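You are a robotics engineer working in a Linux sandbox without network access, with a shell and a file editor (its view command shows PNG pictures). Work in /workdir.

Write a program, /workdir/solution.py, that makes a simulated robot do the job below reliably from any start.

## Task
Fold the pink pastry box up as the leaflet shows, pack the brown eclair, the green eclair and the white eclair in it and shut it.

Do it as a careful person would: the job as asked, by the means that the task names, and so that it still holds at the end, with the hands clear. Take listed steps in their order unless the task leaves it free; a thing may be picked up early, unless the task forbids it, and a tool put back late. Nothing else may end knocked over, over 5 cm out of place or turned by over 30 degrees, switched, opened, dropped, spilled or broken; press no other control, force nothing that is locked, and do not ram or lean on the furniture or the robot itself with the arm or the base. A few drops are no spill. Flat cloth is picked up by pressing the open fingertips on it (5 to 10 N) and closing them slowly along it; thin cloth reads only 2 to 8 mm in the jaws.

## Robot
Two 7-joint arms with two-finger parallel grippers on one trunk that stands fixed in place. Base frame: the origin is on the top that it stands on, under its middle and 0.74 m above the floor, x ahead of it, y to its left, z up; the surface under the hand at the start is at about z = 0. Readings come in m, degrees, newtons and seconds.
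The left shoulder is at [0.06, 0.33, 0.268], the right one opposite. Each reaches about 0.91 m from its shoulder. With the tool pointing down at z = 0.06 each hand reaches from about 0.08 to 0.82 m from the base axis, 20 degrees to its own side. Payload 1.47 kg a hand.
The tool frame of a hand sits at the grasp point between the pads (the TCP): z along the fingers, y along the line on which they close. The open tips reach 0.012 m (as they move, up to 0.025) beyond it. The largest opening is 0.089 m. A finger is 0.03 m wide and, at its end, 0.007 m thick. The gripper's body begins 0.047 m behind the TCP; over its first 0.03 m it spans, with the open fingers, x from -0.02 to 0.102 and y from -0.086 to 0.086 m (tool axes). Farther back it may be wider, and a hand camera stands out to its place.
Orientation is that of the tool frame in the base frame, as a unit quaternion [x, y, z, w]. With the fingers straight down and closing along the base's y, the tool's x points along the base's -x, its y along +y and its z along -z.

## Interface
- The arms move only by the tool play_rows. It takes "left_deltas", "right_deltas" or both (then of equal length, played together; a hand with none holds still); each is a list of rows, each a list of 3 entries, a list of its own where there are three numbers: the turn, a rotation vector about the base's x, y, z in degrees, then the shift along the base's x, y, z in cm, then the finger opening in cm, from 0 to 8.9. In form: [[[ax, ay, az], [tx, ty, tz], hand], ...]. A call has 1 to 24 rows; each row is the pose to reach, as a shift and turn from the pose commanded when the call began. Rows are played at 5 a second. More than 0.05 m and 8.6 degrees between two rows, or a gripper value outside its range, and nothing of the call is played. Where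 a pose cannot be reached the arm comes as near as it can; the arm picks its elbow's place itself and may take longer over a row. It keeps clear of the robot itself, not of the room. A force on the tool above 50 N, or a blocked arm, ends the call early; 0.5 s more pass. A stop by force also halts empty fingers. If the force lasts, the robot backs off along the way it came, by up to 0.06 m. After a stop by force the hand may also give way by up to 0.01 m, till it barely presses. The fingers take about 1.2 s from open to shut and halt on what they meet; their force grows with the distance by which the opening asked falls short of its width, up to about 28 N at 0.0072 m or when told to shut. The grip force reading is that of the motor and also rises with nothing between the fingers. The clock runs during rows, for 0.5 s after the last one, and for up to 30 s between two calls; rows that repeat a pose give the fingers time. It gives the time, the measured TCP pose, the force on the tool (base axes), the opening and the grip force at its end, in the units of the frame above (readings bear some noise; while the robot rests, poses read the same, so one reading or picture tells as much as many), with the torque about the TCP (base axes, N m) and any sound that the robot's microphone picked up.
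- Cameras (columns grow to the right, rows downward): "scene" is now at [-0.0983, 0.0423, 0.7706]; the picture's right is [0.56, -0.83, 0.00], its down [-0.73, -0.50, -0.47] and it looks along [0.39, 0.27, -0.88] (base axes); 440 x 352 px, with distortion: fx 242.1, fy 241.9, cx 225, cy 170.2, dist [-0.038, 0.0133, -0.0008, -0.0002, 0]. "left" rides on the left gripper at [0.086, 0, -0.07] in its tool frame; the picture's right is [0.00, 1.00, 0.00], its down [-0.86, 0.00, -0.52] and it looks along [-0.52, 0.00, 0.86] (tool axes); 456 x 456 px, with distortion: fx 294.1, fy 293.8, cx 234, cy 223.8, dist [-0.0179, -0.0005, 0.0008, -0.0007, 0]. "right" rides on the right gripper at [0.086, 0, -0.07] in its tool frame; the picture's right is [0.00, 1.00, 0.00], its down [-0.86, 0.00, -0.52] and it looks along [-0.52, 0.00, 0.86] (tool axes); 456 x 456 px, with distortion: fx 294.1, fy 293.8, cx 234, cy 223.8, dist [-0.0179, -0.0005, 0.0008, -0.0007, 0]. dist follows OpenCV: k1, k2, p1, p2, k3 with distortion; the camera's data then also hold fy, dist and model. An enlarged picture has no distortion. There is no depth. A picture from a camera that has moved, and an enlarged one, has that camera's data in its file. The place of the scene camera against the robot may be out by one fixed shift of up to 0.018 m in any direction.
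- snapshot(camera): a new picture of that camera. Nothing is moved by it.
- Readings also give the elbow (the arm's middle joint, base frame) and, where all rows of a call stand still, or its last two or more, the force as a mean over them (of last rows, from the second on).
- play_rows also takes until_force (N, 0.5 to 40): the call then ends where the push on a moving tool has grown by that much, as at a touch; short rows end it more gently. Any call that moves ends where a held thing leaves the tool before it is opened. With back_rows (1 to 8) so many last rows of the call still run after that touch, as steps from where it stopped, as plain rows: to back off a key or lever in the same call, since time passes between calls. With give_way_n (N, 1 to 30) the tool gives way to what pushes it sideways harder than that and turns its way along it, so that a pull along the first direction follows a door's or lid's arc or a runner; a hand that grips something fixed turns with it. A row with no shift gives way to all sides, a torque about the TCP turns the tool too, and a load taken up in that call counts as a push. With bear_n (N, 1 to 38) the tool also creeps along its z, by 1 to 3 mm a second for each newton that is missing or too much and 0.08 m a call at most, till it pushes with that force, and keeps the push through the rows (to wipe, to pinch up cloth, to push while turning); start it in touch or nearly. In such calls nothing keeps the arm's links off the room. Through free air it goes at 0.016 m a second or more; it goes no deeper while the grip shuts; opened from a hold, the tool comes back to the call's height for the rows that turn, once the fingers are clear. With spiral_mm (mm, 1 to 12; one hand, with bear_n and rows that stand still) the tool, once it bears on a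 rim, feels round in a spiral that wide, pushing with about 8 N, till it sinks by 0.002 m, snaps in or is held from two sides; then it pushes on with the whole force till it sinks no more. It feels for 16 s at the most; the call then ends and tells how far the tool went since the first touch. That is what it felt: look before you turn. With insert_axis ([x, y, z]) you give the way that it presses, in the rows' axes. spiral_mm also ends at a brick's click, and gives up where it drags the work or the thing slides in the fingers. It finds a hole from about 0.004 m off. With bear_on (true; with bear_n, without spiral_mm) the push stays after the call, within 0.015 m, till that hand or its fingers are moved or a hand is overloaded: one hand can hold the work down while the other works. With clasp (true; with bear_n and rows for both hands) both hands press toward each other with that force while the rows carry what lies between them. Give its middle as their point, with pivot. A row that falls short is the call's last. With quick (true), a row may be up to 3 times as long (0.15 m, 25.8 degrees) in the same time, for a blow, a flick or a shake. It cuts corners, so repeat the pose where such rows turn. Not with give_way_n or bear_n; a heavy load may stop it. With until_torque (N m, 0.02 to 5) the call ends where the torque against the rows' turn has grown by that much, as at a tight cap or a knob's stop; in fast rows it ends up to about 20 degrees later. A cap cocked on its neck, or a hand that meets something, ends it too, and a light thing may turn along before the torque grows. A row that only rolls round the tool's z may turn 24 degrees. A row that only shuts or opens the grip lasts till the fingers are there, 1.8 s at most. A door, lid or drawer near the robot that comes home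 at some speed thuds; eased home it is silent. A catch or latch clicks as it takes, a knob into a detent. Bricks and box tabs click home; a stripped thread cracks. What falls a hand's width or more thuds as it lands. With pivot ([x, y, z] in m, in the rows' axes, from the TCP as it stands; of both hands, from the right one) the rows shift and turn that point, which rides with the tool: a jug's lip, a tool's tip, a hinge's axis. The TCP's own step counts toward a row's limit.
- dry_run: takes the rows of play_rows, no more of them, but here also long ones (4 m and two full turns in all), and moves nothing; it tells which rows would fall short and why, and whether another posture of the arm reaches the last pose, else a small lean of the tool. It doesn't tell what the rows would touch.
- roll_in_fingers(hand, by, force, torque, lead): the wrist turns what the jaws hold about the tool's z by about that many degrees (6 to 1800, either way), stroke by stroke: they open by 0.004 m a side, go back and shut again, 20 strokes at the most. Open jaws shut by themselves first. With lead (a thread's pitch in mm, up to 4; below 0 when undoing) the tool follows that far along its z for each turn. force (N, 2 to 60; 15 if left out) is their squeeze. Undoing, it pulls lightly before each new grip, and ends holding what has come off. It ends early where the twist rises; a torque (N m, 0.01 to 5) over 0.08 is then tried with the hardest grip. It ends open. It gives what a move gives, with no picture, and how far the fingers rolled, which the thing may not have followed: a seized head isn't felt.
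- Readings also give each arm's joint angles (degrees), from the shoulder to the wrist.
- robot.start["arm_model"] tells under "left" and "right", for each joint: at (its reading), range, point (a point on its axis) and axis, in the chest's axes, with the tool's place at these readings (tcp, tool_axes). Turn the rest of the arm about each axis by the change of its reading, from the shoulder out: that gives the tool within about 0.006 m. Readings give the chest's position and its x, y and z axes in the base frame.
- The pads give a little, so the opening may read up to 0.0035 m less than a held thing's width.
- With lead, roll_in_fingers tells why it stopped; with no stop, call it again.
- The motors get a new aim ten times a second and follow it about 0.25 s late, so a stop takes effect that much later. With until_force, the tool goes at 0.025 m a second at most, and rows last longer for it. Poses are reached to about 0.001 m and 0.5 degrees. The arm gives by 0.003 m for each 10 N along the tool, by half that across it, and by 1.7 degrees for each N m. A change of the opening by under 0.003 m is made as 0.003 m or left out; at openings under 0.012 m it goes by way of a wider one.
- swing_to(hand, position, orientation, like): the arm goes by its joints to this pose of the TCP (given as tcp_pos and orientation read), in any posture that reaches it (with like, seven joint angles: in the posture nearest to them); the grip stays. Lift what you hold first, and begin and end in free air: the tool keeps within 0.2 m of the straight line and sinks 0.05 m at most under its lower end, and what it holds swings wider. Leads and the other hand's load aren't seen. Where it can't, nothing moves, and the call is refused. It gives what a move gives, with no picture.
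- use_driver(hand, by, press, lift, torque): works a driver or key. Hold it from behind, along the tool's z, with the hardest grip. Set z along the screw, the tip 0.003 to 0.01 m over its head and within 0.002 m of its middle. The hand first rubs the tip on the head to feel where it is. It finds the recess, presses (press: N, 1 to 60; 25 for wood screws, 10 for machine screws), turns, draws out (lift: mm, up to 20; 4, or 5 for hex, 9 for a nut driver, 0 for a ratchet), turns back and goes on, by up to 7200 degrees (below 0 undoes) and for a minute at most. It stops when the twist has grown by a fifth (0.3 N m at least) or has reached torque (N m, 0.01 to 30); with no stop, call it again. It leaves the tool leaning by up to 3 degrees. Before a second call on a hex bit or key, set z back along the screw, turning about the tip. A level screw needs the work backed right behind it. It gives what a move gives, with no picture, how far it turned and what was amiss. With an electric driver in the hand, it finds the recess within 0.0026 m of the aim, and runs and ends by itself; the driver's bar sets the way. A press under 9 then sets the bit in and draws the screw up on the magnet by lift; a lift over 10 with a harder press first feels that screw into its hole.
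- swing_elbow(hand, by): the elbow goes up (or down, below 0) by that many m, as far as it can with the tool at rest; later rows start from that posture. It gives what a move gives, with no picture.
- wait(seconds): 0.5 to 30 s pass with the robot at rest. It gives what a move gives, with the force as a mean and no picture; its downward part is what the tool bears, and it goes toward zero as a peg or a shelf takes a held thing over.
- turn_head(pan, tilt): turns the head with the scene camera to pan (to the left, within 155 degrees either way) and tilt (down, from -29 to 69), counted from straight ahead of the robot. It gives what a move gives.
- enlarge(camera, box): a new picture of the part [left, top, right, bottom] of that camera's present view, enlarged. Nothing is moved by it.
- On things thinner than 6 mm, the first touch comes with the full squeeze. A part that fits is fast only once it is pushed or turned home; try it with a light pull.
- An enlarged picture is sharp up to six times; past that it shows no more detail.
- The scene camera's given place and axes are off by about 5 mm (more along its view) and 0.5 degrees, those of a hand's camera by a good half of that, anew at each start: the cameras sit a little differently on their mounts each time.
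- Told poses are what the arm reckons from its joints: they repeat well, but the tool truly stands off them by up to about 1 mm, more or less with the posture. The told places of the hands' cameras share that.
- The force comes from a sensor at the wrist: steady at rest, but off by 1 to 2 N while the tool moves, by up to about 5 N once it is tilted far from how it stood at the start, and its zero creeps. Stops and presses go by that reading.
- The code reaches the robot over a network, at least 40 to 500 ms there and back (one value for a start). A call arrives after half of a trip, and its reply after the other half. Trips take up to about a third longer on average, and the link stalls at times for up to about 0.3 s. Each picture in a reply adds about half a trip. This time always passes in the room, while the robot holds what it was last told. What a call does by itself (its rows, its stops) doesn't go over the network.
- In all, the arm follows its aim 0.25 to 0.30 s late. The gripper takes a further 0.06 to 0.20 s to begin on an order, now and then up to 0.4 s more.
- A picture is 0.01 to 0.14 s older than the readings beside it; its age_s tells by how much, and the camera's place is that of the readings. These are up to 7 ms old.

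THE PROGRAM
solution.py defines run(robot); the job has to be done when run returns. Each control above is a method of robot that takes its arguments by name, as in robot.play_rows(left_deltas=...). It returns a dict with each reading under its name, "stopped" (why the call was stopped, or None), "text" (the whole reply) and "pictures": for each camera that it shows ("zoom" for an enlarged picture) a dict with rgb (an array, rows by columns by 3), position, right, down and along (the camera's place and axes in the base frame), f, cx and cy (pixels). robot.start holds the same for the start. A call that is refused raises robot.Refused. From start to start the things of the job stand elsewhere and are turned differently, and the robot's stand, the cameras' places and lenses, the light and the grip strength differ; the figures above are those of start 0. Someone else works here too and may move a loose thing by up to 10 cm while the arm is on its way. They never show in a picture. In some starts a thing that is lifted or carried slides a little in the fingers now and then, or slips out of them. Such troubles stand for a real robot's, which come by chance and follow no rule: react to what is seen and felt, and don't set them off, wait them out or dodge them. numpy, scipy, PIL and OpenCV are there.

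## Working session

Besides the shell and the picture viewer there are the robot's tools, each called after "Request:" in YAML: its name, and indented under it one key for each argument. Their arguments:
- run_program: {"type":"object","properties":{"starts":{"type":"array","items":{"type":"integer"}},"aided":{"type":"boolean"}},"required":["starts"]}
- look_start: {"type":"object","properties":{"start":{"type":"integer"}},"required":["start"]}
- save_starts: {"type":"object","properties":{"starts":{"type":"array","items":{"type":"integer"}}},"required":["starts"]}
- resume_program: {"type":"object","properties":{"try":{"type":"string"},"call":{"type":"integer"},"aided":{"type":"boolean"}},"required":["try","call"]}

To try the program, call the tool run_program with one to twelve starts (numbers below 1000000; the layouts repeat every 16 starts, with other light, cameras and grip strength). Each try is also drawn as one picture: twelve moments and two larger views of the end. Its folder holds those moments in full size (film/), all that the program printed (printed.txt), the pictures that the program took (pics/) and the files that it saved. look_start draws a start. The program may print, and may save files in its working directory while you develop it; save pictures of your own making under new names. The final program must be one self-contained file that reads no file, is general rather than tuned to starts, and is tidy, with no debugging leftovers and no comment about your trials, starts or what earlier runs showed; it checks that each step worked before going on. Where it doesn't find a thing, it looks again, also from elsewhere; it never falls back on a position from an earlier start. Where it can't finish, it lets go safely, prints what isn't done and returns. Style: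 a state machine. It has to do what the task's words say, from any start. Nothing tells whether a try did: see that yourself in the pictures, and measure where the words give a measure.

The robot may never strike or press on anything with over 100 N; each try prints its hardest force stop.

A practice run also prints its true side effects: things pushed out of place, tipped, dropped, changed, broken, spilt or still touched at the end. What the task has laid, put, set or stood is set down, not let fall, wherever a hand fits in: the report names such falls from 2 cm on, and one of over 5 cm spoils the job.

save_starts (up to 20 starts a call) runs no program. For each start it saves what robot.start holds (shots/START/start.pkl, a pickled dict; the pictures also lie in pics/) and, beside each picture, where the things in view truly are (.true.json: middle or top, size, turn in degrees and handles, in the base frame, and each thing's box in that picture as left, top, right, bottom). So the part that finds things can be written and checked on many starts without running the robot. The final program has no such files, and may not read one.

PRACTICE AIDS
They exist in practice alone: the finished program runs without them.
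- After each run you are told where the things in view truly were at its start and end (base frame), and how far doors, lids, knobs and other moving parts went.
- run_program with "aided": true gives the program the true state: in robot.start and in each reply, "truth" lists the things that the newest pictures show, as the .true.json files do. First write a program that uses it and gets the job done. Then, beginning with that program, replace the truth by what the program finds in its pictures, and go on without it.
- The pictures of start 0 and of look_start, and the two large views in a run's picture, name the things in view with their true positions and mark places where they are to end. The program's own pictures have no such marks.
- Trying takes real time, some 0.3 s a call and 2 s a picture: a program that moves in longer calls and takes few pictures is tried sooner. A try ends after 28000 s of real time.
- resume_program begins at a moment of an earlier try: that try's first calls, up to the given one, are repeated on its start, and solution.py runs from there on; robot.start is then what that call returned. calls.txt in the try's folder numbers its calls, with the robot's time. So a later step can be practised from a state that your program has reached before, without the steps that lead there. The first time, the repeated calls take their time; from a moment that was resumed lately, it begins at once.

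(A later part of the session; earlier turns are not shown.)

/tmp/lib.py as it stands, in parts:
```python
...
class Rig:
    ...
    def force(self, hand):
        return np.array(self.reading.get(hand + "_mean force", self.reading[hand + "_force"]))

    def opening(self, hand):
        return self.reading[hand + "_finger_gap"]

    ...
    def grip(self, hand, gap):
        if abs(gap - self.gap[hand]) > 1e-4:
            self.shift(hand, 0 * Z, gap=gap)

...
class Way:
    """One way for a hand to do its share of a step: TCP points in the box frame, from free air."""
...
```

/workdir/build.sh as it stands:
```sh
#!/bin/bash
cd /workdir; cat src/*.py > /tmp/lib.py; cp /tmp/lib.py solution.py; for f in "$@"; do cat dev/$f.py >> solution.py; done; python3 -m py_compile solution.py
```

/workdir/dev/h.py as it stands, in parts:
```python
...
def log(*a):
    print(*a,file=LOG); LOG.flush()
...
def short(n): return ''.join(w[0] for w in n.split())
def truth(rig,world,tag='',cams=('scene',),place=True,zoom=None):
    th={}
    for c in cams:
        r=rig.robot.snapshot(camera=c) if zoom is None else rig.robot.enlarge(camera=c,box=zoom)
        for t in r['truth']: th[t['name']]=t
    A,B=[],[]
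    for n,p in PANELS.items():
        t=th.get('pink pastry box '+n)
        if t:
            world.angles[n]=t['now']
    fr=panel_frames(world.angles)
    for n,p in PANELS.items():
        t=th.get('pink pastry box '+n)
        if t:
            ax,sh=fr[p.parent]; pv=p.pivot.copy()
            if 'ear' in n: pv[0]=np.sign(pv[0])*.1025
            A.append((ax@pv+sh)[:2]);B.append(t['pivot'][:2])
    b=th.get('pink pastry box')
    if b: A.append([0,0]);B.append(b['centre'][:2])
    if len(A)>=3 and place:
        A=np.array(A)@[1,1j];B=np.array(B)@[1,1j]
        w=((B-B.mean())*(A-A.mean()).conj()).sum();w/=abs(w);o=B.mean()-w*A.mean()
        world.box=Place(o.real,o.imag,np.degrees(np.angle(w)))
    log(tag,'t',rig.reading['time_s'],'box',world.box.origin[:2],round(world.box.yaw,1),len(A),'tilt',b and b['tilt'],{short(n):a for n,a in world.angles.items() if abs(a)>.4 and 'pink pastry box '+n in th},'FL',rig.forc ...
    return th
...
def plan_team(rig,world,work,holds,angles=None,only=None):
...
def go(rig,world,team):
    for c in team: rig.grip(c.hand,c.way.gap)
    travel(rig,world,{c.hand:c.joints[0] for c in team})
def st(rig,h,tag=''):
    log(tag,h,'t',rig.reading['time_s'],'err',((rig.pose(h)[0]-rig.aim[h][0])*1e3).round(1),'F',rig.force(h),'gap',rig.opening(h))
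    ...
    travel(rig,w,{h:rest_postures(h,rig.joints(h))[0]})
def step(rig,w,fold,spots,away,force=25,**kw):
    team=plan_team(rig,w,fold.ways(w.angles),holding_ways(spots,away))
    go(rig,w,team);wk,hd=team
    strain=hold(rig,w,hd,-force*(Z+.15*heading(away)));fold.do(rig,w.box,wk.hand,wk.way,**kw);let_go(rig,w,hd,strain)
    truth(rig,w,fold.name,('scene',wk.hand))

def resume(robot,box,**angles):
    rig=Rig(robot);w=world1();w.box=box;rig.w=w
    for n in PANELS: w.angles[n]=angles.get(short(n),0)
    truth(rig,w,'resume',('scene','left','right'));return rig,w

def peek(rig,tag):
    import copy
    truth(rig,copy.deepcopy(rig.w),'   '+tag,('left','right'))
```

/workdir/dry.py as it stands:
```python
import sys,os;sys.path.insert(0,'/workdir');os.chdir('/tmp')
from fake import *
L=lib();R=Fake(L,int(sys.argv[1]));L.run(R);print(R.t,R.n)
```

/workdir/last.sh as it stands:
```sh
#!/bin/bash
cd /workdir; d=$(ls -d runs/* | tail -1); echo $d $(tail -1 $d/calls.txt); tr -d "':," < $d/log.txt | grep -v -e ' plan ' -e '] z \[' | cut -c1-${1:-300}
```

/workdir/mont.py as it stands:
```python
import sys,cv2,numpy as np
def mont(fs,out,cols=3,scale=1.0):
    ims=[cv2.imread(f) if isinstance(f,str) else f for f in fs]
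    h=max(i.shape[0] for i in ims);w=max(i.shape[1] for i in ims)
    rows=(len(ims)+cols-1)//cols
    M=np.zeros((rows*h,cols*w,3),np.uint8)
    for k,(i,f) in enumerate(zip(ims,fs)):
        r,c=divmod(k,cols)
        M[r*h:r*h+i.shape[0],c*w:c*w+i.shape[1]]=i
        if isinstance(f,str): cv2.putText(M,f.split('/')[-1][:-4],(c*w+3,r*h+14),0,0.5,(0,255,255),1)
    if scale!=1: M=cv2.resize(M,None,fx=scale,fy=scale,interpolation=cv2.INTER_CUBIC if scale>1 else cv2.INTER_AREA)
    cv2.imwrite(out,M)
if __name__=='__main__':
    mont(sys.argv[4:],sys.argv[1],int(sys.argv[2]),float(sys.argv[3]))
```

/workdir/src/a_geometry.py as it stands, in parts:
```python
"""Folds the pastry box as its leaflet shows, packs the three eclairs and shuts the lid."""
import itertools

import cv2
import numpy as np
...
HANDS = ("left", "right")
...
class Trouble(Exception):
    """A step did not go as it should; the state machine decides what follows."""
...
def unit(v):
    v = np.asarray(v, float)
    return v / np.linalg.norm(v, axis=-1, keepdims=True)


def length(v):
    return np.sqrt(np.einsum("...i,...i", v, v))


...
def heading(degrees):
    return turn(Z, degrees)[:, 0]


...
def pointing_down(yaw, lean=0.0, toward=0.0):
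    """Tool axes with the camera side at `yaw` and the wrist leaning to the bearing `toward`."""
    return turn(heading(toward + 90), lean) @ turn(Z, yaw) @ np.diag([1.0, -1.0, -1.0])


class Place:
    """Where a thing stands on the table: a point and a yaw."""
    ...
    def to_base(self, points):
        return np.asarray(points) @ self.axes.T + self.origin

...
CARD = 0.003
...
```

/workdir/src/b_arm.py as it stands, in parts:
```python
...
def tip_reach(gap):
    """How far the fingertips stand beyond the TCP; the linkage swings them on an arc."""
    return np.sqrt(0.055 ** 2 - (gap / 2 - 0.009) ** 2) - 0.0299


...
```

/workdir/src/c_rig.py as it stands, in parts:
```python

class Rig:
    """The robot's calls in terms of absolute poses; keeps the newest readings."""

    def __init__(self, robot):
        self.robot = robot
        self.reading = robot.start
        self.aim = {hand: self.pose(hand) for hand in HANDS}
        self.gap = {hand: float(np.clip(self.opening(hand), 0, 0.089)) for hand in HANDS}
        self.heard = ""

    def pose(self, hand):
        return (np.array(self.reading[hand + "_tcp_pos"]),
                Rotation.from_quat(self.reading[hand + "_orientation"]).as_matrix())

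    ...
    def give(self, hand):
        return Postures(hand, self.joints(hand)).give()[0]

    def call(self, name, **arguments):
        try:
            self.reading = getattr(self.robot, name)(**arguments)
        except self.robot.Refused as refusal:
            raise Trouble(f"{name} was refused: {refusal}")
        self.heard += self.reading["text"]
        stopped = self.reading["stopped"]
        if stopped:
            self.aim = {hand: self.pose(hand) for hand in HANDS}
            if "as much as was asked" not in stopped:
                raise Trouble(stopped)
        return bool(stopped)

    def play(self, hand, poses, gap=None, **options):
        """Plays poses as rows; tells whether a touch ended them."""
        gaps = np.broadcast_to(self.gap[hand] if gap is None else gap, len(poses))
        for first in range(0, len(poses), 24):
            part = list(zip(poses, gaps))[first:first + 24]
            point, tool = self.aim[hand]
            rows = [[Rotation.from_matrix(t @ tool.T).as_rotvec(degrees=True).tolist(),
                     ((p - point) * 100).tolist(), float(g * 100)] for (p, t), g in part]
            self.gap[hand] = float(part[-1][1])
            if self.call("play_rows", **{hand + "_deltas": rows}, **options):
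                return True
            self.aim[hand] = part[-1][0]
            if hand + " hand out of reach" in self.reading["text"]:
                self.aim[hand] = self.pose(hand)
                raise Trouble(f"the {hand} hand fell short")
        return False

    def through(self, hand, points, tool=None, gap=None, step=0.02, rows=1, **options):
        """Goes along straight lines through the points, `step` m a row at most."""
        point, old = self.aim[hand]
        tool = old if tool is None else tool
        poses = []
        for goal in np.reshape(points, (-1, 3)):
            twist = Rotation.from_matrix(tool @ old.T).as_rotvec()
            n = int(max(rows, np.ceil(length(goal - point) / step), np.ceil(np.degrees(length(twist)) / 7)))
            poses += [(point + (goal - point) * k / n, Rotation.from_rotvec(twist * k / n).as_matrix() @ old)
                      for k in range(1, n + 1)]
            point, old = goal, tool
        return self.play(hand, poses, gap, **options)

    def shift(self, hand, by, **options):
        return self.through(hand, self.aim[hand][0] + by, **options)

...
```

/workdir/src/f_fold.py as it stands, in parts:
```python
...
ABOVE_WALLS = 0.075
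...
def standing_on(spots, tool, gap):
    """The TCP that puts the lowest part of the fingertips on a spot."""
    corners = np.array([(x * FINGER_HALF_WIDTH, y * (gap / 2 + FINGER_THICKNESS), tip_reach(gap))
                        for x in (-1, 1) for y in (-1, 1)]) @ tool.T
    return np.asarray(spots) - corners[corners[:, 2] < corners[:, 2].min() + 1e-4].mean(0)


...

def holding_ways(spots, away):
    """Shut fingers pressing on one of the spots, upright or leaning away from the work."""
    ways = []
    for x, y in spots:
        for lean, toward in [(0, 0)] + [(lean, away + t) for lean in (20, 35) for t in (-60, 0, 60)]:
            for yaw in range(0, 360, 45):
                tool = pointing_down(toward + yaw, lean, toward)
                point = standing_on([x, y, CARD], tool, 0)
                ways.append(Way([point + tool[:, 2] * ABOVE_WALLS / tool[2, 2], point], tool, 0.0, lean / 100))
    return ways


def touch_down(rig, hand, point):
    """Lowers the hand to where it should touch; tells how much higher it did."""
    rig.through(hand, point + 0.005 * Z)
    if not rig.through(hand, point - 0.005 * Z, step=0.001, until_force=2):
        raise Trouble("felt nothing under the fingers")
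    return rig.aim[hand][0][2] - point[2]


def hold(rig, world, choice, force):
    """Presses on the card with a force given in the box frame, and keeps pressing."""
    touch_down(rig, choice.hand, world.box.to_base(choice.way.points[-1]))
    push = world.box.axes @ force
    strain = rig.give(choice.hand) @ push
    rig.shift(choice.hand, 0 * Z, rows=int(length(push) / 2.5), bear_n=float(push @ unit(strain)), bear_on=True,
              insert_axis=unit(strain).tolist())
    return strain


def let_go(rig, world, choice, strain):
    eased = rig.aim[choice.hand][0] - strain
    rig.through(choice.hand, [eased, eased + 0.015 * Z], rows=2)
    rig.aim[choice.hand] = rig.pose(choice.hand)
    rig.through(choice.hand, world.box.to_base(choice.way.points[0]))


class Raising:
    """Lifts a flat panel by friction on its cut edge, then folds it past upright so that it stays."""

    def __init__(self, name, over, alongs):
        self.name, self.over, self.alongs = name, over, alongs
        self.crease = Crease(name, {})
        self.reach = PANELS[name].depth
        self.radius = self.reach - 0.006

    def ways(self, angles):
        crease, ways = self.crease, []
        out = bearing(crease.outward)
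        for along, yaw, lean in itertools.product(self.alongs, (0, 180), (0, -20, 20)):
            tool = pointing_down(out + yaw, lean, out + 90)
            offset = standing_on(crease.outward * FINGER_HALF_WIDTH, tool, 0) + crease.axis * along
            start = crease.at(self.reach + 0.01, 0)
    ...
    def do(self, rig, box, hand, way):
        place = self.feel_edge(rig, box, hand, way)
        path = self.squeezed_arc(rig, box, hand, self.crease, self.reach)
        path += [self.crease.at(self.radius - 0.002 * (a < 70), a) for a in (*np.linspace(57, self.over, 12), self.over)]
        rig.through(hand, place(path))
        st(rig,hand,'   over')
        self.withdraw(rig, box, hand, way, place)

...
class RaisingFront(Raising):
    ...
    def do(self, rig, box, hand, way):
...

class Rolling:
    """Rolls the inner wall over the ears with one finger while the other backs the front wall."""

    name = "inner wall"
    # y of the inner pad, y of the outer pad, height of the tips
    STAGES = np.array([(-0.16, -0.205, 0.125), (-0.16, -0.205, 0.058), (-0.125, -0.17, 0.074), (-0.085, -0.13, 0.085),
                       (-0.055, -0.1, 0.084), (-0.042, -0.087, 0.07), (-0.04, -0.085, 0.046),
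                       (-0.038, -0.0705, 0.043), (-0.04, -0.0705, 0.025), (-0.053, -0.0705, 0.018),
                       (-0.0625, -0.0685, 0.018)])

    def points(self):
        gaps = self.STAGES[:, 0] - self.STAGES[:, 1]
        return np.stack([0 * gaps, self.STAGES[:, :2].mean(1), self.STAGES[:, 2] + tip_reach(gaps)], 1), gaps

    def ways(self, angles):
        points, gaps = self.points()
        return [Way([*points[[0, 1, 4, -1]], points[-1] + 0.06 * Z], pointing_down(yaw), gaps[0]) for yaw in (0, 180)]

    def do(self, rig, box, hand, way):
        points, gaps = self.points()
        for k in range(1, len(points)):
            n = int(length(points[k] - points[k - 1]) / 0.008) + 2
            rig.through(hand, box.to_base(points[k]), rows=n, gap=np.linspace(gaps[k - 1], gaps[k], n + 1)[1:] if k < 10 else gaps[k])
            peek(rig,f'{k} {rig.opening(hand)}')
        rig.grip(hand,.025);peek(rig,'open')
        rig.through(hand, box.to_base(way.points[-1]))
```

```bash
cd /workdir && python3 - <<'E'
s=open('src/c_rig.py').read()
old=s[s.index("    def call(self"):s.index("    def through(")]
new='''    def call(self, name, **arguments):
        """Makes a call; gives the reason if it was stopped."""
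        try:
            self.reading = getattr(self.robot, name)(**arguments)
        except self.robot.Refused as refusal:
            raise Trouble(f"{name} was refused: {refusal}")
        self.heard += self.reading["text"]
        stopped = self.reading["stopped"] or ""
        if stopped:
            self.aim = {hand: self.pose(hand) for hand in HANDS}
            if TOUCHED not in stopped and (PARTED not in stopped or self.carrying):
                raise Trouble(stopped)
        return stopped

    def play(self, hand, poses, gap=None, **options):
        """Plays poses as rows; tells whether a touch ended them."""
        left = list(zip(poses, np.broadcast_to(self.gap[hand] if gap is None else gap, len(poses))))
        while left:
            part, (point, tool) = left[:24], self.aim[hand]
            rows = [[Rotation.from_matrix(t @ tool.T).as_rotvec(degrees=True).tolist(),
                     ((p - point) * 100).tolist(), float(g * 100)] for (p, t), g in part]
            self.gap[hand] = float(part[-1][1])
            stopped = self.call("play_rows", **{hand + "_deltas": rows}, **options)
            if TOUCHED in stopped:
                return True
            if stopped:
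                row = re.search(r"row (\\d+)", stopped)
                left = left[max((int(row[1]) if row else len(part)) - 2, 0):]
                continue
            left, self.aim[hand] = left[24:], part[-1][0]
            if hand + " hand out of reach" in self.reading["text"]:
                self.aim[hand] = self.pose(hand)
                raise Trouble(f"the {hand} hand fell short")
        return False

'''
s=s.replace(old,new).replace('''class Rig:''','''TOUCHED = "as much as was asked"
PARTED = "held thing left the tool"


class Rig:''').replace('''        self.heard = ""
''','''        self.heard = ""
        self.carrying = False
''')
open('src/c_rig.py','w').write(s)
s=open('src/a_geometry.py').read().replace("import itertools\n","import itertools\nimport re\n");open('src/a_geometry.py','w').write(s)
s=open('src/f_fold.py').read()
old=s[s.index("def holding_ways"):s.index("class Raising:")]
new='''def touch_down(rig, hand, point):
    """Lowers the hand to where it should touch; tells how much higher it did."""
    rig.through(hand, point + 0.005 * Z)
    if not rig.through(hand, point - 0.005 * Z, step=0.001, until_force=2):
        raise Trouble("felt nothing under the fingers")
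    return rig.aim[hand][0][2] - point[2]


def bear(rig, hand, push):
    """Pushes with a force and keeps pushing; gives how far the arm is strained by it."""
    strain = rig.give(hand) @ push
    rig.shift(hand, 0 * Z, rows=int(length(push) / 2.5), bear_n=float(push @ unit(strain)), bear_on=True,
              insert_axis=unit(strain).tolist())
    return strain


class Pressing:
    """Holds the box down with shut fingers on one of the spots, upright or leaning away from the work."""

    def __init__(self, spots, away, force):
        self.spots, self.away, self.force = spots, away, force

    def ways(self, angles):
        leans = [(0, 0)] + [(lean, self.away + t) for lean in (20, 35) for t in (-60, 0, 60)]
        ways = []
        for (x, y), (lean, toward), yaw in itertools.product(self.spots, leans, range(0, 360, 45)):
            tool = pointing_down(toward + yaw, lean, toward)
            point = standing_on([x, y, CARD], tool, 0)
            ways.append(Way([point + tool[:, 2] * ABOVE_WALLS / tool[2, 2], point], tool, 0.0, lean / 100))
        return ways

    def hold(self, rig, box, hand, way):
        touch_down(rig, hand, box.to_base(way.points[-1]))
        self.strain = bear(rig, hand, -self.force * (Z + 0.15 * heading(box.yaw + self.away)))

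    def let_go(self, rig, box, hand, way):
        eased = rig.aim[hand][0] - self.strain
        rig.through(hand, [eased, eased + 0.015 * Z], rows=2)
        rig.aim[hand] = rig.pose(hand)
        rig.through(hand, box.to_base(way.points[0]))


class Squaring:
    """Presses both back ears down with open fingers, which draws the sides upright."""

    # finger gap and height of the tips
    STAGES = np.array([(0.088, 0.08), (0.088, 0.061), (0.075, 0.055), (0.062, 0.05), (0.052, 0.046)])

    def ways(self, angles):
        ways = []
        for yaw, lean in itertools.product((90, 270), (0, 10, 20)):
            tool = pointing_down(yaw, lean, 90)
            path = np.array([[0, 0.077, z] - tool[:, 2] * tip_reach(gap) for gap, z in self.STAGES])
            ways.append(Way(path[[0, -1]], tool, self.STAGES[0, 0], lean / 50, path=path))
        return ways

    def hold(self, rig, box, hand, way):
        poses = [(point, box.axes @ way.tool) for point in box.to_base(way.path)]
        rig.play(hand, poses, self.STAGES[:, 0])
        peek(rig,'squared')
        bear(rig, hand, -20 * Z)
        st(rig,hand,'  bear');peek(rig,'squared')

    def let_go(self, rig, box, hand, way):
        rig.shift(hand, 0.02 * Z, rows=3)
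        rig.aim[hand] = rig.pose(hand)
        rig.through(hand, box.to_base(way.points[0]))


'''
s=s.replace(old,new);open('src/f_fold.py','w').write(s)
s=open('dev/h.py').read()
old=s[s.index("def step("):s.index("def resume(")]
new='''def step(rig,w,fold,holder,**kw):
    team=plan_team(rig,w,fold.ways(w.angles),holder.ways(w.angles))
    go(rig,w,team);wk,hd=team
    holder.hold(rig,w.box,hd.hand,hd.way);fold.do(rig,w.box,wk.hand,wk.way,**kw);holder.let_go(rig,w.box,hd.hand,hd.way)
    truth(rig,w,fold.name,('scene',wk.hand))
def run(robot):
    try: main(robot)
    except Trouble as e:
        import traceback;log('TROUBLE',e,[f.name+':'+str(f.lineno) for f in traceback.extract_tb(e.__traceback__)][1:-2])
'''
s=s.replace(old,new);open('dev/h.py','w').write(s)
E
cat > dev/t3.py <<'E'
def main(robot):
    rig,w=resume(robot,Place(.273,-.02,0),rs=65,ls=65,lfe=75,rfe=75,lbe=75,rbe=75,fw=42,iw=18)
    step(rig,w,Rolling(),Squaring())
E
./build.sh h t3 && python3 dry.py 1; head -5 /tmp/log.txt | cut -c1-200; grep TROU /tmp/log.txt
```

```text
43.773604570852676 58
resume t 0.0 box [ 0.273 -0.02 ] 0 0 tilt None {} FL [0. 0. 0.] FR [0. 0. 0.]
  plan left 11 63 inf
  plan right 18 85 1.96
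   right [ -60.  -38.   68.  143. -139.  -61.  -20.] z [ 0.  0. -1.] x [-1.  0.  0.] 0.95 0.3
   left [-12. -29.  65. 156.  53.  42. 100.] z [-0.   -0.17 -0.98] x [ 0.    0.98 -0.17] 0.97 0.3
```

Request:
resume_program:
  try: "028_start1"
  call: 117
  aided: true

```text
start 1: the program ran to its end; ended at 276 s after 55 calls; force stops 0; side effects: sus box inner is still touched; picture: runs/030_start1/film.png
truly, at the start (base frame, m): pink pastry box middle [0.204, -0.129, 0.002], turned -20.0 degrees; eclair middle [0.161, -0.476, 0.017], turned -180.0 degrees; pink pastry box inside top [0.205, -0.128, 0.003], turned -20.0 degrees; eclair middle [0.095, -0.48, 0.017], turned -177.0 degrees; eclair middle [0.029, -0.484, 0.017], turned -174.0 degrees; pink pastry box right back ear middle [0.332, -0.075, 0.002], turned to 0.0 degrees (shut 90.0, open 0.0); pink pastry box right lid wing middle [0.354, 0.016, 0.002], turned to 0.0 degrees (shut 90.0, open 0.0); pink pastry box right side middle [0.301, -0.164, 0.002], turned to -0.0 degrees (shut 90.0, open 0.0); pink pastry box lid middle [0.267, 0.044, 0.002], turned to 0.0 degrees (shut 90.0, open 0.0); pink pastry box back wall middle [0.236, -0.04, 0.002], turned to -0.0 degrees (shut 90.0, open 0.0); pink pastry box lid flap middle [0.296, 0.124, 0.002], turned to 0.0 degrees (shut 90.0, open 0.0); pink pastry box right front ear middle [0.268, -0.253, 0.002], turned to -0.0 degrees (shut 90.0, open 0.0); eclair tray middle [0.095, -0.48, 0.005], turned -177.0 degrees; pink pastry box left lid wing middle [0.182, 0.078, 0.002], turned to 0.0 degrees (shut 90.0, open 0.0); pink pastry box front wall middle [0.172, -0.219, 0.002], turned to -0.0 degrees (shut 90.0, open 0.0); pink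 pastry box left back ear middle [0.14, -0.006, 0.002], turned to 0.0 degrees (shut 90.0, open 0.0)
truly, at the end (base frame, m): pink pastry box middle [0.264, 0.0, 0.002], turned 5.0 degrees; pink pastry box inside top [0.264, 0.001, 0.003], turned 5.0 degrees; eclair middle [0.029, -0.484, 0.017], turned -174.0 degrees; pink pastry box inner wall middle [0.273, -0.092, 0.075], turned to 45.7 degrees (shut 90.0, open 0.0); pink pastry box wall top middle [0.274, -0.098, 0.048], turned to 3.8 degrees (shut 90.0, open 0.0); pink pastry box right back ear middle [0.324, 0.08, 0.038], turned to 72.2 degrees (shut 90.0, open 0.0); pink pastry box front wall middle [0.272, -0.083, 0.023], turned to 57.8 degrees (shut 90.0, open 0.0); pink pastry box left front ear middle [0.213, -0.078, 0.035], turned to 76.0 degrees (shut 90.0, open 0.0); pink pastry box left back ear middle [0.198, 0.068, 0.035], turned to 72.0 degrees (shut 90.0, open 0.0); pink pastry box right front ear middle [0.337, -0.067, 0.038], turned to 74.9 degrees (shut 90.0, open 0.0); pink pastry box back wall middle [0.255, 0.094, 0.002], turned to 0.0 degrees (shut 90.0, open 0.0); pink pastry box right side middle [0.354, 0.008, 0.023], turned to 57.1 degrees (shut 90.0, open 0.0); pink pastry box left side middle [0.179, -0.008, 0.026], turned to 70.1 degrees (shut 90.0, open 0.0); pink pastry box lid middle [0.247, 0.183, 0.002], turned to -0.0 degrees (shut 90.0, open 0.0); pink pastry box right lid wing middle [0.337, 0.195, 0.002], turned to 0.0 degrees (shut 90.0, open 0.0); pink pastry box left lid wing middle [0.156, 0.177, 0.002], turned to 0.0 degrees (shut 90.0, open 0.0)
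truly, parts that move: pink pastry box right back ear turns from 90 (shut) to 0 (open) degrees: 0 at the start, 0 to 77.2 on the way, 72.2 at the end; pink pastry box right lid wing turns from 90 (shut) to 0 (open) degrees: 0 at the start, 0 to 0 on the way, 0 at the end; pink pastry box right side turns from 90 (shut) to 0 (open) degrees: -0 at the start, -0 to 91.4 on the way, 57.1 at the end; pink pastry box lid turns from 90 (shut) to 0 (open) degrees: 0 at the start, 0 to 0 on the way, -0 at the end; pink pastry box back wall turns from 90 (shut) to 0 (open) degrees: -0 at the start, -0 to 7.6 on the way, 0 at the end; pink pastry box lid flap turns from 90 (shut) to 0 (open) degrees: 0 at the start, 0 to 0 on the way, 0 at the end; pink pastry box right front ear turns from 90 (shut) to 0 (open) degrees: -0 at the start, -0 to 103.1 on the way, 74.9 at the end; pink pastry box left lid wing turns from 90 (shut) to 0 (open) degrees: 0 at the start, 0 to 0 on the way, 0 at the end
```

```bash
cd /workdir && ./last.sh
```

```text
runs/030_start1 172 276.1 s snapshot
resume t 216.5 box [ 0.2706 -0.0177] 1.2 14 tilt 0 {fw 41.6 wt 2.5 iw 17.9 ls 65.7 lfe 76.0 lbe 72.0 rs 63.8 rfe 75.0 rbe 77.2} FL [0.7 0.  0.2] FR [-0.3  0.1  0.1]
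   squared t 232.0 box [ 0.2713 -0.018 ] 1.3 14 tilt 0 {fw 35.3 wt 2.5 iw 17.8 ls 86.8 lfe 81.4 lbe 71.8 rs 85.6 rfe 79.8 rbe 76.8} FL [-0.8  0.1  2.6] FR [-0.2  0.4  0.1]
  bear left t 235.6 err [ -5.6   6.  -13.3] F [-0.79  0.05  9.97] gap 0.0549
   squared t 235.6 box [ 0.2714 -0.0174] 1.3 14 tilt 3 {fw 34.9 wt 2.4 iw 17.8 bw 3.2 ls 91.1 lfe 87.4 lbe 69.9 rs 91.4 rfe 87.8 rbe 74.6} FL [-0.79  0.05  9.97] FR [-0.1   0.18  0.18]
   1 0.0444 t 240.3 box [ 0.2711 -0.0167] 1.4 14 tilt 5 {fw 34.9 wt 2.4 iw 17.8 bw 5.3 ls 90.2 lfe 86.1 lbe 67.9 rs 69.5 rfe 75.2 rbe 74.6} FL [ 0.5 -1.2  3.4] FR [-0.1  0.3  0.3]
   2 0.0444 t 243.0 box [ 0.271  -0.0165] 1.4 14 tilt 5 {fw 52.1 wt 2.6 iw 18.0 bw 5.3 ls 90.2 lfe 87.5 lbe 67.7 rs 69.4 rfe 75.2 rbe 74.6} FL [ 0.3 -0.9  3.4] FR [-0.3 -0.3  0.5]
   3 0.0444 t 245.8 box [ 0.2712 -0.016 ] 1.4 14 tilt 6 {fw 76.2 wt 3.7 iw 19.8 bw 6.2 ls 89.8 lfe 88.8 lbe 67.8 rs 66.5 rfe 83.3 rbe 74.6} FL [-0.2  0.5  3.3] FR [-0.7 -1.2  0.1]
   4 0.0444 t 248.2 box [ 0.2714 -0.0153] 1.4 14 tilt 8 {fw 90.5 wt 8.9 iw 27.0 bw 7.6 ls 89.4 lfe 90.1 lbe 68.0 rs 66.3 rfe 95.6 rbe 74.6} FL [-0.6  1.7  3.3] FR [-0.1 -2.3  0.4]
   5 0.0451 t 250.5 box [ 0.2696 -0.0082] 3.3 14 tilt 3 {fw 90.6 wt 11.5 iw 31.0 bw 2.8 ls 91.3 lfe 90.1 lbe 73.2 rs 66.2 rfe 97.3 rbe 74.9} FL [-0.8  0.8  3.7] FR [ 0.4 -2.7  1.7]
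   6 0.0479 t 253.5 box [ 0.2698 -0.0072] 3.4 14 tilt 0 {fw 88.8 wt 13.3 iw 40.6 ls 91.9 lfe 89.9 lbe 73.2 rs 66.2 rfe 97.5 rbe 75.2} FL [-0.5  0.7  3.6] FR [0.4 1.  7.1]
   7 0.036 t 256.3 box [ 0.2698 -0.0073] 3.3 14 tilt 0 {fw 88.7 wt 14.5 iw 44.8 ls 91.9 lfe 89.9 lbe 73.0 rs 66.3 rfe 99.1 rbe 75.1} FL [-0.6  0.7  3.5] FR [-0.2  0.6  6.9]
   8 0.0381 t 258.5 box [ 0.2697 -0.0072] 3.3 14 tilt 0 {fw 87.3 wt 7.0 iw 65.2 ls 91.9 lfe 89.9 lbe 72.8 rs 67.4 rfe 100.6 rbe 74.9} FL [-0.3  0.3  1.5] FR [-1.7  2.6 26.1]
   9 0.0409 t 260.5 box [ 0.2698 -0.0074] 3.3 14 tilt 0 {fw 84.8 wt 6.4 iw 71.2 ls 91.9 lfe 89.9 lbe 72.8 rs 68.2 rfe 99.0 rbe 74.7} FL [-0.5  0.5  1.5] FR [-1.3  7.7 29. ]
   10 0.0409 t 262.4 box [ 0.2698 -0.0076] 3.3 14 tilt 0 {fw 81.0 wt 6.4 iw 75.8 ls 91.9 lfe 89.9 lbe 72.7 rs 69.0 rfe 95.5 rbe 74.3} FL [-0.5  0.2  1.5] FR [-1.   8.7 25.8]
   open t 269.8 box [ 0.2699 -0.0089] 3.1 14 tilt 0 {fw 84.9 wt 6.2 iw 76.8 ls 92.0 lfe 89.5 lbe 71.3 rs 70.2 rfe 103.1 rbe 72.5} FL [-0.91  0.29  1.84] FR [-0.99  0.46  3.84]
inner wall t 275.6 box [ 0.2642 -0.0002] 5.5 14 tilt 0 {fw 57.8 wt 3.8 iw 45.7 ls 70.1 lfe 76.0 lbe 72.0 rs 57.1 rfe 74.9 rbe 72.2} FL [-0.4 -0.4 -0.6] FR [-0.2 -0.2  0.1]
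```

```bash
cd /workdir && ls runs/030_start1/pics/*.png | tr '\n' ' ' | sed 's#runs/030_start1/pics/##g'; f=($(ls runs/030_start1/pics/*right.png)); python3 mont.py view/m.png 4 0.8 ${f[2]} ${f[4]} ${f[6]} ${f[7]} ${f[8]} ${f[10]} $(ls runs/030_start1/pics/*left.png | sed -n '3p;9p')
```

```text
152_scene.png 153_left.png 154_right.png 163_left.png 164_right.png 166_left.png 167_right.png 170_left.png 171_right.png 174_left.png 175_right.png 177_left.png 178_right.png 180_left.png 181_right.png 183_left.png 184_right.png 186_left.png 187_right.png 190_left.png 191_right.png 193_left.png 194_right.png 196_left.png 197_right.png 199_left.png 200_right.png 203_left.png 204_right.png 209_scene.png 210_right.png 
```

View /workdir/view/m.png

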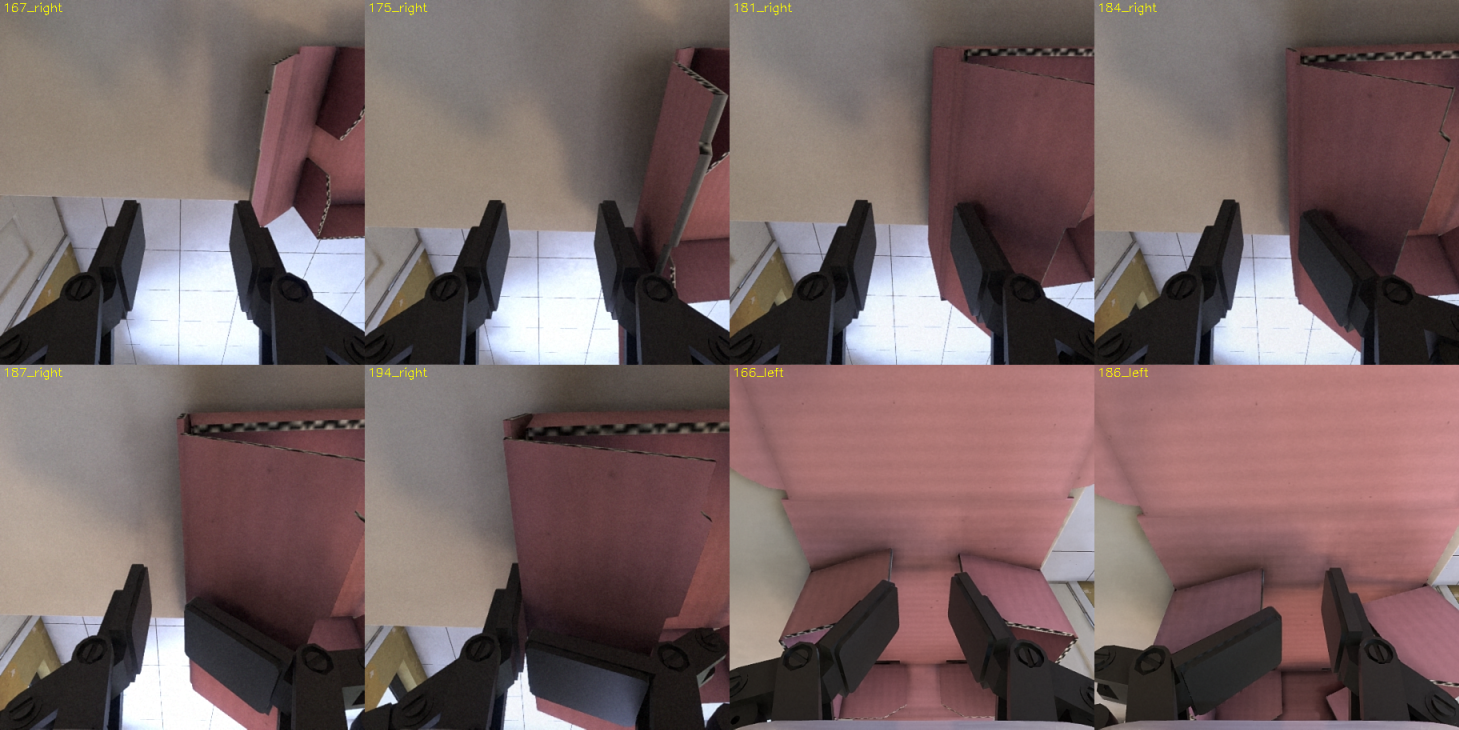

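```bash
cd /workdir; grep -l -E "'(rs|ls)': 1[3-7][0-9]" runs/*/log.txt; grep -h -E "'(rs|ls)': 1(3[6-9]|[4-7][0-9])" runs/*/log.txt | tr -d "':," | cut -c1-260 | head -20
```

```text
runs/016_start1/log.txt
145 t 54.6 box [ 0.2047 -0.1297] -19.7 15 tilt 0 {rs 138.7 rfe -7.3 rbe -7.3} FL [-6.1  6.  24.7] FR [ 5.2 -3.   6.9]
160 t 60.8 box [ 0.2047 -0.1297] -19.7 15 tilt 0 {rs 146.7 rfe -25.9 rbe -25.9} FL [-6.   5.9 24.5] FR [ 7.1 -6.2 21.3]
172 t 67.0 box [ 0.2047 -0.1297] -19.7 15 tilt 0 {rs 160.0 rfe -72.5 rbe -72.4} FL [-5.7  5.5 24.3] FR [ 6.2 -6.9 28.3]
```

```bash
cd /workdir && tr -d "':," < runs/016_start1/log.txt | cut -c1-200 | tail -14; tail -22 runs/016_start1/solution.py | cut -c1-200
```

```text
130 F outup 2.8 1.9000000000000004 p -19.9 28.3
130 t 48.4 box [ 0.2047 -0.1297] -19.7 15 tilt 0 {rs 127.2} FL [-6.3  6.5 25. ] FR [ 2.7 -0.8  1.9]
rel t 51.5 box [ 0.2047 -0.1297] -19.7 15 tilt 0 {rs 69.2} FL [-6.2  6.4 25.1] FR [-0.1 -0.2  0.2]
145 F outup 5.9 6.900000000000002 p -25.1 24.0
145 t 54.6 box [ 0.2047 -0.1297] -19.7 15 tilt 0 {rs 138.7 rfe -7.3 rbe -7.3} FL [-6.1  6.  24.7] FR [ 5.2 -3.   6.9]
rel t 57.7 box [ 0.2047 -0.1297] -19.7 15 tilt 0 {rs 74.4 rfe -0.8 rbe -0.8} FL [-6.1  6.  24.7] FR [-0.2  0.   0.1]
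160 F outup 8.8 21.300000000000004 p -28.2 20.3
160 t 60.8 box [ 0.2047 -0.1297] -19.7 15 tilt 0 {rs 146.7 rfe -25.9 rbe -25.9} FL [-6.   5.9 24.5] FR [ 7.1 -6.2 21.3]
rel t 63.9 box [ 0.2047 -0.1297] -19.7 15 tilt 0 {rs 81.1 rfe -14.4 rbe -14.4} FL [-5.9  5.7 24.6] FR [-0.1  0.2  0.1]
172 F outup 8.2 28.300000000000008 p -30.2 15.8
172 t 67.0 box [ 0.2047 -0.1297] -19.7 15 tilt 0 {rs 160.0 rfe -72.5 rbe -72.4} FL [-5.7  5.5 24.3] FR [ 6.2 -6.9 28.3]
rel t 70.1 box [ 0.2047 -0.1297] -19.7 15 tilt 0 {rs 87.4 rfe -36.3 rbe -36.3} FL [-5.9  5.5 24.4] FR [-0.2  0.2  0.2]
 left t 73.8 err [ -0.5   2.1 -11.2] F [-1.4  0.2 -0.9] gap 0.0
end t 73.8 box [ 0.2039 -0.1288] -19.7 14 tilt 0 {rs 87.4 rfe -36.3 rbe -36.3} FL [-1.4  0.2 -0.9] FR [0.1 0.  0.1]
    go(rig,w,team);wk,hd=team;h=wk.hand;way=wk.way
    hold(rig,w,hd);truth(rig,w,'held')
    dz=touch_down(rig,h,w.box.to_base(way.points[1]))
    P=lambda p:w.box.to_base(p+way.offset)+fix
    fix=dz*Z
    rig.through(h,P(cr.at(L-.006,0,0,.0017)),w.box.axes@way.tool,step=.001,until_force=2.5)
    e=(w.box.to_local(rig.aim[h][0])-way.offset-cr.pivot)@cr.outward-L;log('dz',dz,'edge',e)
    fix=fix+w.box.axes@cr.outward*e
    def fb(tag):
        F=rig.force(h)@w.box.axes;p=w.box.to_local(rig.pose(h)[0]-fix)-way.offset-cr.pivot
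        log(tag,'F out,up',round(F@cr.outward,1),F[2],'p',round(p@cr.outward*1e3,1),round(p[2]*1e3,1))
    rig.through(h,P(cr.at(L-EDGE_SQUEEZE,0,0,.0017)),step=.003);fb('sq')
    for a0,a1 in((0,12),(12,24),(24,36),(36,48)):
        rig.through(h,[P(cr.at(L-EDGE_SQUEEZE,a,0,.0015)) for a in np.linspace(a0,a1,4)[1:]]);fb(a1)
    truth(rig,w,'48',(h,),False)
    r=.035
    rig.through(h,P(cr.at(r,90,0,.0015)),step=.005);fb(90);truth(rig,w,'90',(h,),False)
    for a in(130,145,160,172):
        rig.through(h,[P(cr.at(r,t,0,.0015)) for t in np.linspace(90,a,10)]);fb(a);truth(rig,w,a,(h,),False)
        rig.through(h,[P(cr.at(r,t,0,.0015)) for t in np.linspace(a,60,10)]);truth(rig,w,'rel',(h,),False)
    rig.through(h,w.box.to_base(way.points[-1]))
    let_go(rig,w,hd);st(rig,hd.hand);truth(rig,w,'end')
```

```bash
cd /workdir && python3 - <<'E'
s=open('src/f_fold.py').read()
s=s[:s.index("class Squaring:")]+s[s.index("class Raising:"):]
s=s[:s.index("class Rolling:")]+'''class Rolling:
    """Rolls the inner wall over the ears with one finger while the other backs the front wall."""

    name = "inner wall"
    # y of the inner pad, finger gap and height of the tips, in mm
    STAGES = np.array([(-175, 0, 125), (-175, 0, 58), (-133, 0, 74), (-93, 0, 85), (-62, 0, 84), (-44, 0, 72),
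                       (-41, 0, 63), (-42, 37, 65), (-42, 37, 52), (-41, 30, 45), (-43, 28, 28), (-54, 17, 20),
                       (-66, 0, 20), (-66, 0, 12)]) / 1000

    def points(self):
        y, gap, z = self.STAGES.T
        return np.stack([0 * y, y - gap / 2, z + tip_reach(gap)], 1), gap

    def ways(self, angles):
        points, gaps = self.points()
        return [Way([*points[[0, 1, 4, -1]], points[-1] + 0.06 * Z], pointing_down(yaw), 0.0) for yaw in (0, 180)]

    def do(self, rig, box, hand, way):
        points, gaps = self.points()
        for k in range(1, len(points)):
            n = int(length(points[k] - points[k - 1]) / 0.008+abs(gaps[k]-gaps[k-1])/.008) + 2
            rig.through(hand, box.to_base(points[k]), rows=n, gap=np.linspace(gaps[k - 1], gaps[k], n + 1)[1:])
            if k>3: peek(rig,f'{k} {rig.opening(hand)}')
        rig.grip(hand,.025);peek(rig,'open')
        rig.through(hand, box.to_base(way.points[-1]))
'''
open('src/f_fold.py','w').write(s)
s=open('dev/h.py').read()
s=s.replace("""    log(tag,'t',rig.reading['time_s'],'box',world.box.origin[:2],round(world.box.yaw,1),len(A),'tilt',b and b['tilt'],{short(n):a for n,a in world.angles.items() if abs(a)>.4 and 'pink pastry box '+n in th},'FL',rig.force('left'),'FR',rig.force('right'))""",
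"""    log(tag,'t',round(rig.reading['time_s']),*(world.box.origin[:2]*1e3).round().astype(int),round(world.box.yaw,1),*(['tilt',b['tilt']] if b and b['tilt'] else []),{short(n):round(a) for n,a in world.angles.items() if abs(a-SEEN.get(n,0))>.9 and 'pink pastry box '+n in th},'FL',*rig.force('left').round().astype(int),'FR',*rig.force('right').round().astype(int))
    SEEN.update({n:a for n,a in world.angles.items() if abs(a-SEEN.get(n,0))>.9 and 'pink pastry box '+n in th})""").replace("DATA=[]","DATA=[];SEEN={}")
open('dev/h.py','w').write(s)
E
sed -i 's/Squaring()/Pressing([(0,.035),(0,.05)],90,20)/' dev/t3.py
./build.sh h t3 && python3 dry.py 1; head -5 /tmp/log.txt | cut -c1-200; grep TROU /tmp/log.txt
```

```text
44.73029456412363 56
resume t 0 273 -20 0 {} FL 0 0 0 FR 0 0 0
  plan left 11 150 2.52
  plan right 17 150 1.64
   right [ -56.  -32.   68.  141. -144.  -58.  -12.] z [ 0.  0. -1.] x [-1.  0.  0.] 0.96 1.1
   left [  79.   -3.  -37.  142.   23.   49. -124.] z [-0.3  -0.17 -0.94] x [-0.81 -0.47  0.34] 0.55 1.1
```

Request:
resume_program:
  try: "028_start1"
  call: 117
  aided: true

```text
start 1: the program ran to its end; ended at 276 s after 52 calls; force stops 0; side effects: sus box inner is still touched; picture: runs/031_start1/film.png
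truly, at the start (base frame, m): pink pastry box middle [0.204, -0.129, 0.002], turned -20.0 degrees; eclair middle [0.161, -0.476, 0.017], turned -180.0 degrees; pink pastry box inside top [0.205, -0.128, 0.003], turned -20.0 degrees; eclair middle [0.095, -0.48, 0.017], turned -177.0 degrees; eclair middle [0.029, -0.484, 0.017], turned -174.0 degrees; pink pastry box right back ear middle [0.332, -0.075, 0.002], turned to 0.0 degrees (shut 90.0, open 0.0); pink pastry box right lid wing middle [0.354, 0.016, 0.002], turned to 0.0 degrees (shut 90.0, open 0.0); pink pastry box right side middle [0.301, -0.164, 0.002], turned to -0.0 degrees (shut 90.0, open 0.0); pink pastry box lid middle [0.267, 0.044, 0.002], turned to 0.0 degrees (shut 90.0, open 0.0); pink pastry box back wall middle [0.236, -0.04, 0.002], turned to -0.0 degrees (shut 90.0, open 0.0); pink pastry box lid flap middle [0.296, 0.124, 0.002], turned to 0.0 degrees (shut 90.0, open 0.0); pink pastry box right front ear middle [0.268, -0.253, 0.002], turned to -0.0 degrees (shut 90.0, open 0.0); eclair tray middle [0.095, -0.48, 0.005], turned -177.0 degrees; pink pastry box left lid wing middle [0.182, 0.078, 0.002], turned to 0.0 degrees (shut 90.0, open 0.0); pink pastry box front wall middle [0.172, -0.219, 0.002], turned to -0.0 degrees (shut 90.0, open 0.0); pink pastry box left back ear middle [0.14, -0.006, 0.002], turned to 0.0 degrees (shut 90.0, open 0.0)
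truly, at the end (base frame, m): pink pastry box middle [0.27, -0.005, 0.002], turned 1.0 degrees; pink pastry box inside top [0.27, -0.004, 0.003], turned 1.0 degrees; eclair middle [0.029, -0.484, 0.017], turned -174.0 degrees; pink pastry box inner wall middle [0.272, -0.09, 0.078], turned to 40.4 degrees (shut 90.0, open 0.0); pink pastry box wall top middle [0.273, -0.098, 0.051], turned to 5.8 degrees (shut 90.0, open 0.0); pink pastry box front wall middle [0.272, -0.085, 0.025], turned to 64.4 degrees (shut 90.0, open 0.0); pink pastry box left front ear middle [0.214, -0.078, 0.035], turned to 79.0 degrees (shut 90.0, open 0.0); pink pastry box right front ear middle [0.331, -0.075, 0.036], turned to 78.7 degrees (shut 90.0, open 0.0); pink pastry box right back ear middle [0.328, 0.068, 0.035], turned to 77.0 degrees (shut 90.0, open 0.0); pink pastry box left back ear middle [0.209, 0.068, 0.035], turned to 71.8 degrees (shut 90.0, open 0.0); pink pastry box back wall middle [0.268, 0.09, 0.002], turned to 0.0 degrees (shut 90.0, open 0.0); pink pastry box right side middle [0.356, -0.003, 0.026], turned to 69.4 degrees (shut 90.0, open 0.0); pink pastry box left side middle [0.185, -0.007, 0.026], turned to 70.0 degrees (shut 90.0, open 0.0); pink pastry box lid middle [0.266, 0.179, 0.002], turned to -0.0 degrees (shut 90.0, open 0.0); pink pastry box right lid wing middle [0.357, 0.184, 0.002], turned to 0.0 degrees (shut 90.0, open 0.0); pink pastry box left lid wing middle [0.174, 0.18, 0.002], turned to 0.0 degrees (shut 90.0, open 0.0)
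truly, parts that move: pink pastry box right back ear turns from 90 (shut) to 0 (open) degrees: 0 at the start, 0 to 77.2 on the way, 77 at the end; pink pastry box right lid wing turns from 90 (shut) to 0 (open) degrees: 0 at the start, 0 to 0 on the way, 0 at the end; pink pastry box right side turns from 90 (shut) to 0 (open) degrees: -0 at the start, -0 to 72.8 on the way, 69.4 at the end; pink pastry box lid turns from 90 (shut) to 0 (open) degrees: 0 at the start, -0.1 to 0 on the way, -0 at the end; pink pastry box back wall turns from 90 (shut) to 0 (open) degrees: -0 at the start, -0 to 0.2 on the way, 0 at the end; pink pastry box lid flap turns from 90 (shut) to 0 (open) degrees: 0 at the start, 0 to 0 on the way, 0 at the end; pink pastry box right front ear turns from 90 (shut) to 0 (open) degrees: -0 at the start, -0 to 123.5 on the way, 78.7 at the end; pink pastry box left lid wing turns from 90 (shut) to 0 (open) degrees: 0 at the start, 0 to 0 on the way, 0 at the end
```

```bash
cd /workdir && ./last.sh; d=$(ls -d runs/* | tail -1); f=($(ls $d/pics/*right.png)); python3 mont.py view/m.png 4 0.7 ${f[3]} ${f[4]} ${f[5]} ${f[7]} ${f[8]} ${f[9]} ${f[11]} ${f[-1]}
```

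```text
runs/031_start1 169 276.3 s snapshot
resume t 216 271 -18 1.2 {fw 42 wt 2 iw 18 ls 66 lfe 76 lbe 72 rs 64 rfe 75 rbe 77} FL 1 0 0 FR 0 0 0
   4 0.0 t 241 271 -18 1.2 {fw 91 wt 6 iw 25 lfe 95 rfe 95} FL 0 2 18 FR 0 -1 1
   5 0.0 t 243 271 -18 1.2 {fw 99 wt 12 iw 33 ls 65 lfe 114 rs 65 rfe 113} FL 0 2 18 FR -1 -2 3
   6 0.0 t 245 271 -18 1.2 {fw 101 wt 16 iw 43 ls 66 lfe 122 rs 66 rfe 122} FL 0 2 18 FR -1 0 10
   7 0.0367 t 248 271 -18 1.2 {} FL 0 2 18 FR 0 0 5
   8 0.0392 t 250 271 -18 1.2 {fw 94 wt 17 iw 52 lfe 115 rfe 115} FL 0 1 18 FR 0 3 13
   9 0.0329 t 253 271 -18 1.2 {fw 96 wt 12 iw 41 lfe 109 rfe 109} FL 0 1 18 FR 0 0 5
   10 0.0339 t 255 271 -18 1.2 {fw 98 wt 14 iw 51 ls 69 lfe 118 rs 69 rfe 118} FL 0 1 18 FR 0 0 21
   11 0.0333 t 257 271 -18 1.2 {fw 97 wt 11 iw 60 ls 70 rs 70} FL 0 1 18 FR -2 4 29
   12 0.0336 t 260 271 -18 1.2 {fw 95 iw 64} FL 0 1 18 FR -2 6 29
   13 0.0371 t 262 271 -18 1.2 {fw 97 wt 10 iw 68 ls 73 lfe 123 rs 73 rfe 123} FL -1 0 20 FR -3 7 35
   open t 270 271 -18 1.2 {fw 93 iw 71 lfe 118 rfe 118} FL -1 0 21 FR -1 -3 5
inner wall t 276 270 -5 1.5 {fw 64 wt 6 iw 40 ls 70 lfe 79 rs 69 rfe 79} FL 1 0 0 FR 0 0 0
```

View /workdir/view/m.png

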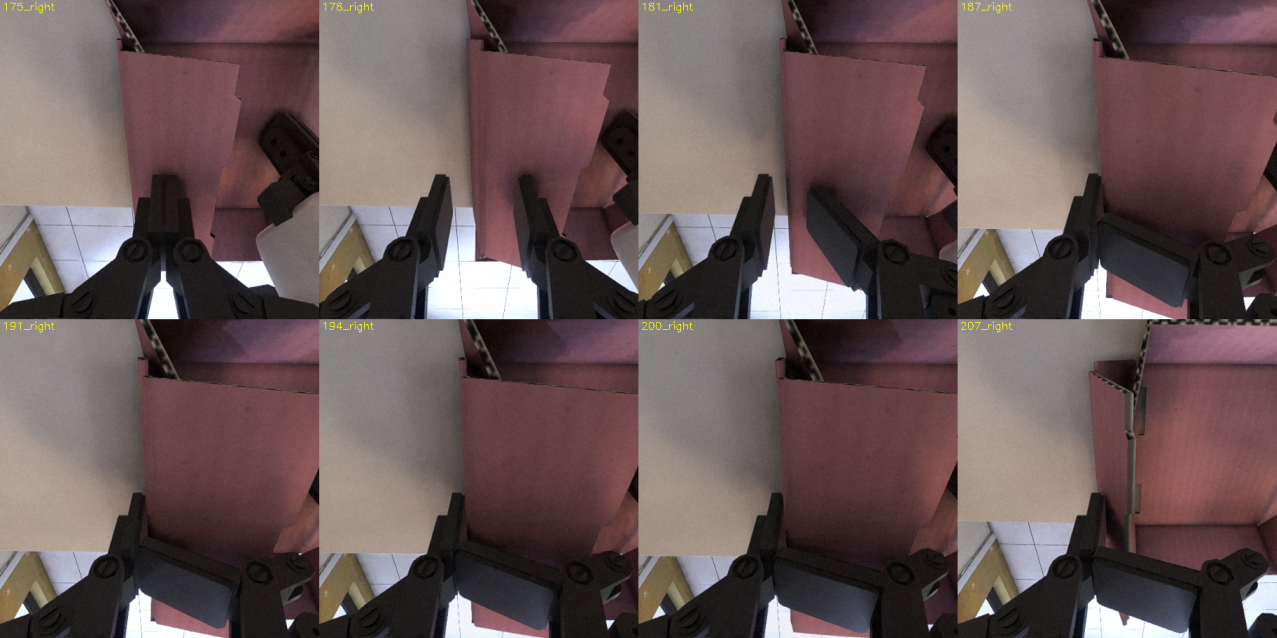

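```bash
cd /workdir && python3 - <<'E'
s=open('src/f_fold.py').read()
a=s.index("    STAGES = np.array([(-175");b=s.index("    def points(self)")
s=s[:a]+'''    STAGES = np.array([(-175, 0, 125), (-175, 0, 58), (-133, 0, 78), (-93, 0, 92), (-55, 0, 92), (-31, 0, 77),
                       (-26, 0, 60), (-28, 52, 61), (-36, 40, 50), (-43, 28, 38), (-50, 21, 30), (-57, 14, 25),
                       (-66, 0, 25), (-66, 0, 17)]) / 1000

'''+s[b:]
s=s.replace("rig.grip(hand,.025);peek(rig,'open')","rig.grip(hand,.025);peek(rig,'open');rig.shift(hand,.06*Z);rig.grip(hand,.089)")
open('src/f_fold.py','w').write(s)
E
sed -i 's/(0,.035),(0,.05)/(0,.045),(0,.06)/' dev/t3.py
./build.sh h t3 && python3 dry.py 1; grep TROU /tmp/log.txt
```

```text
47.76314388969296 58
```

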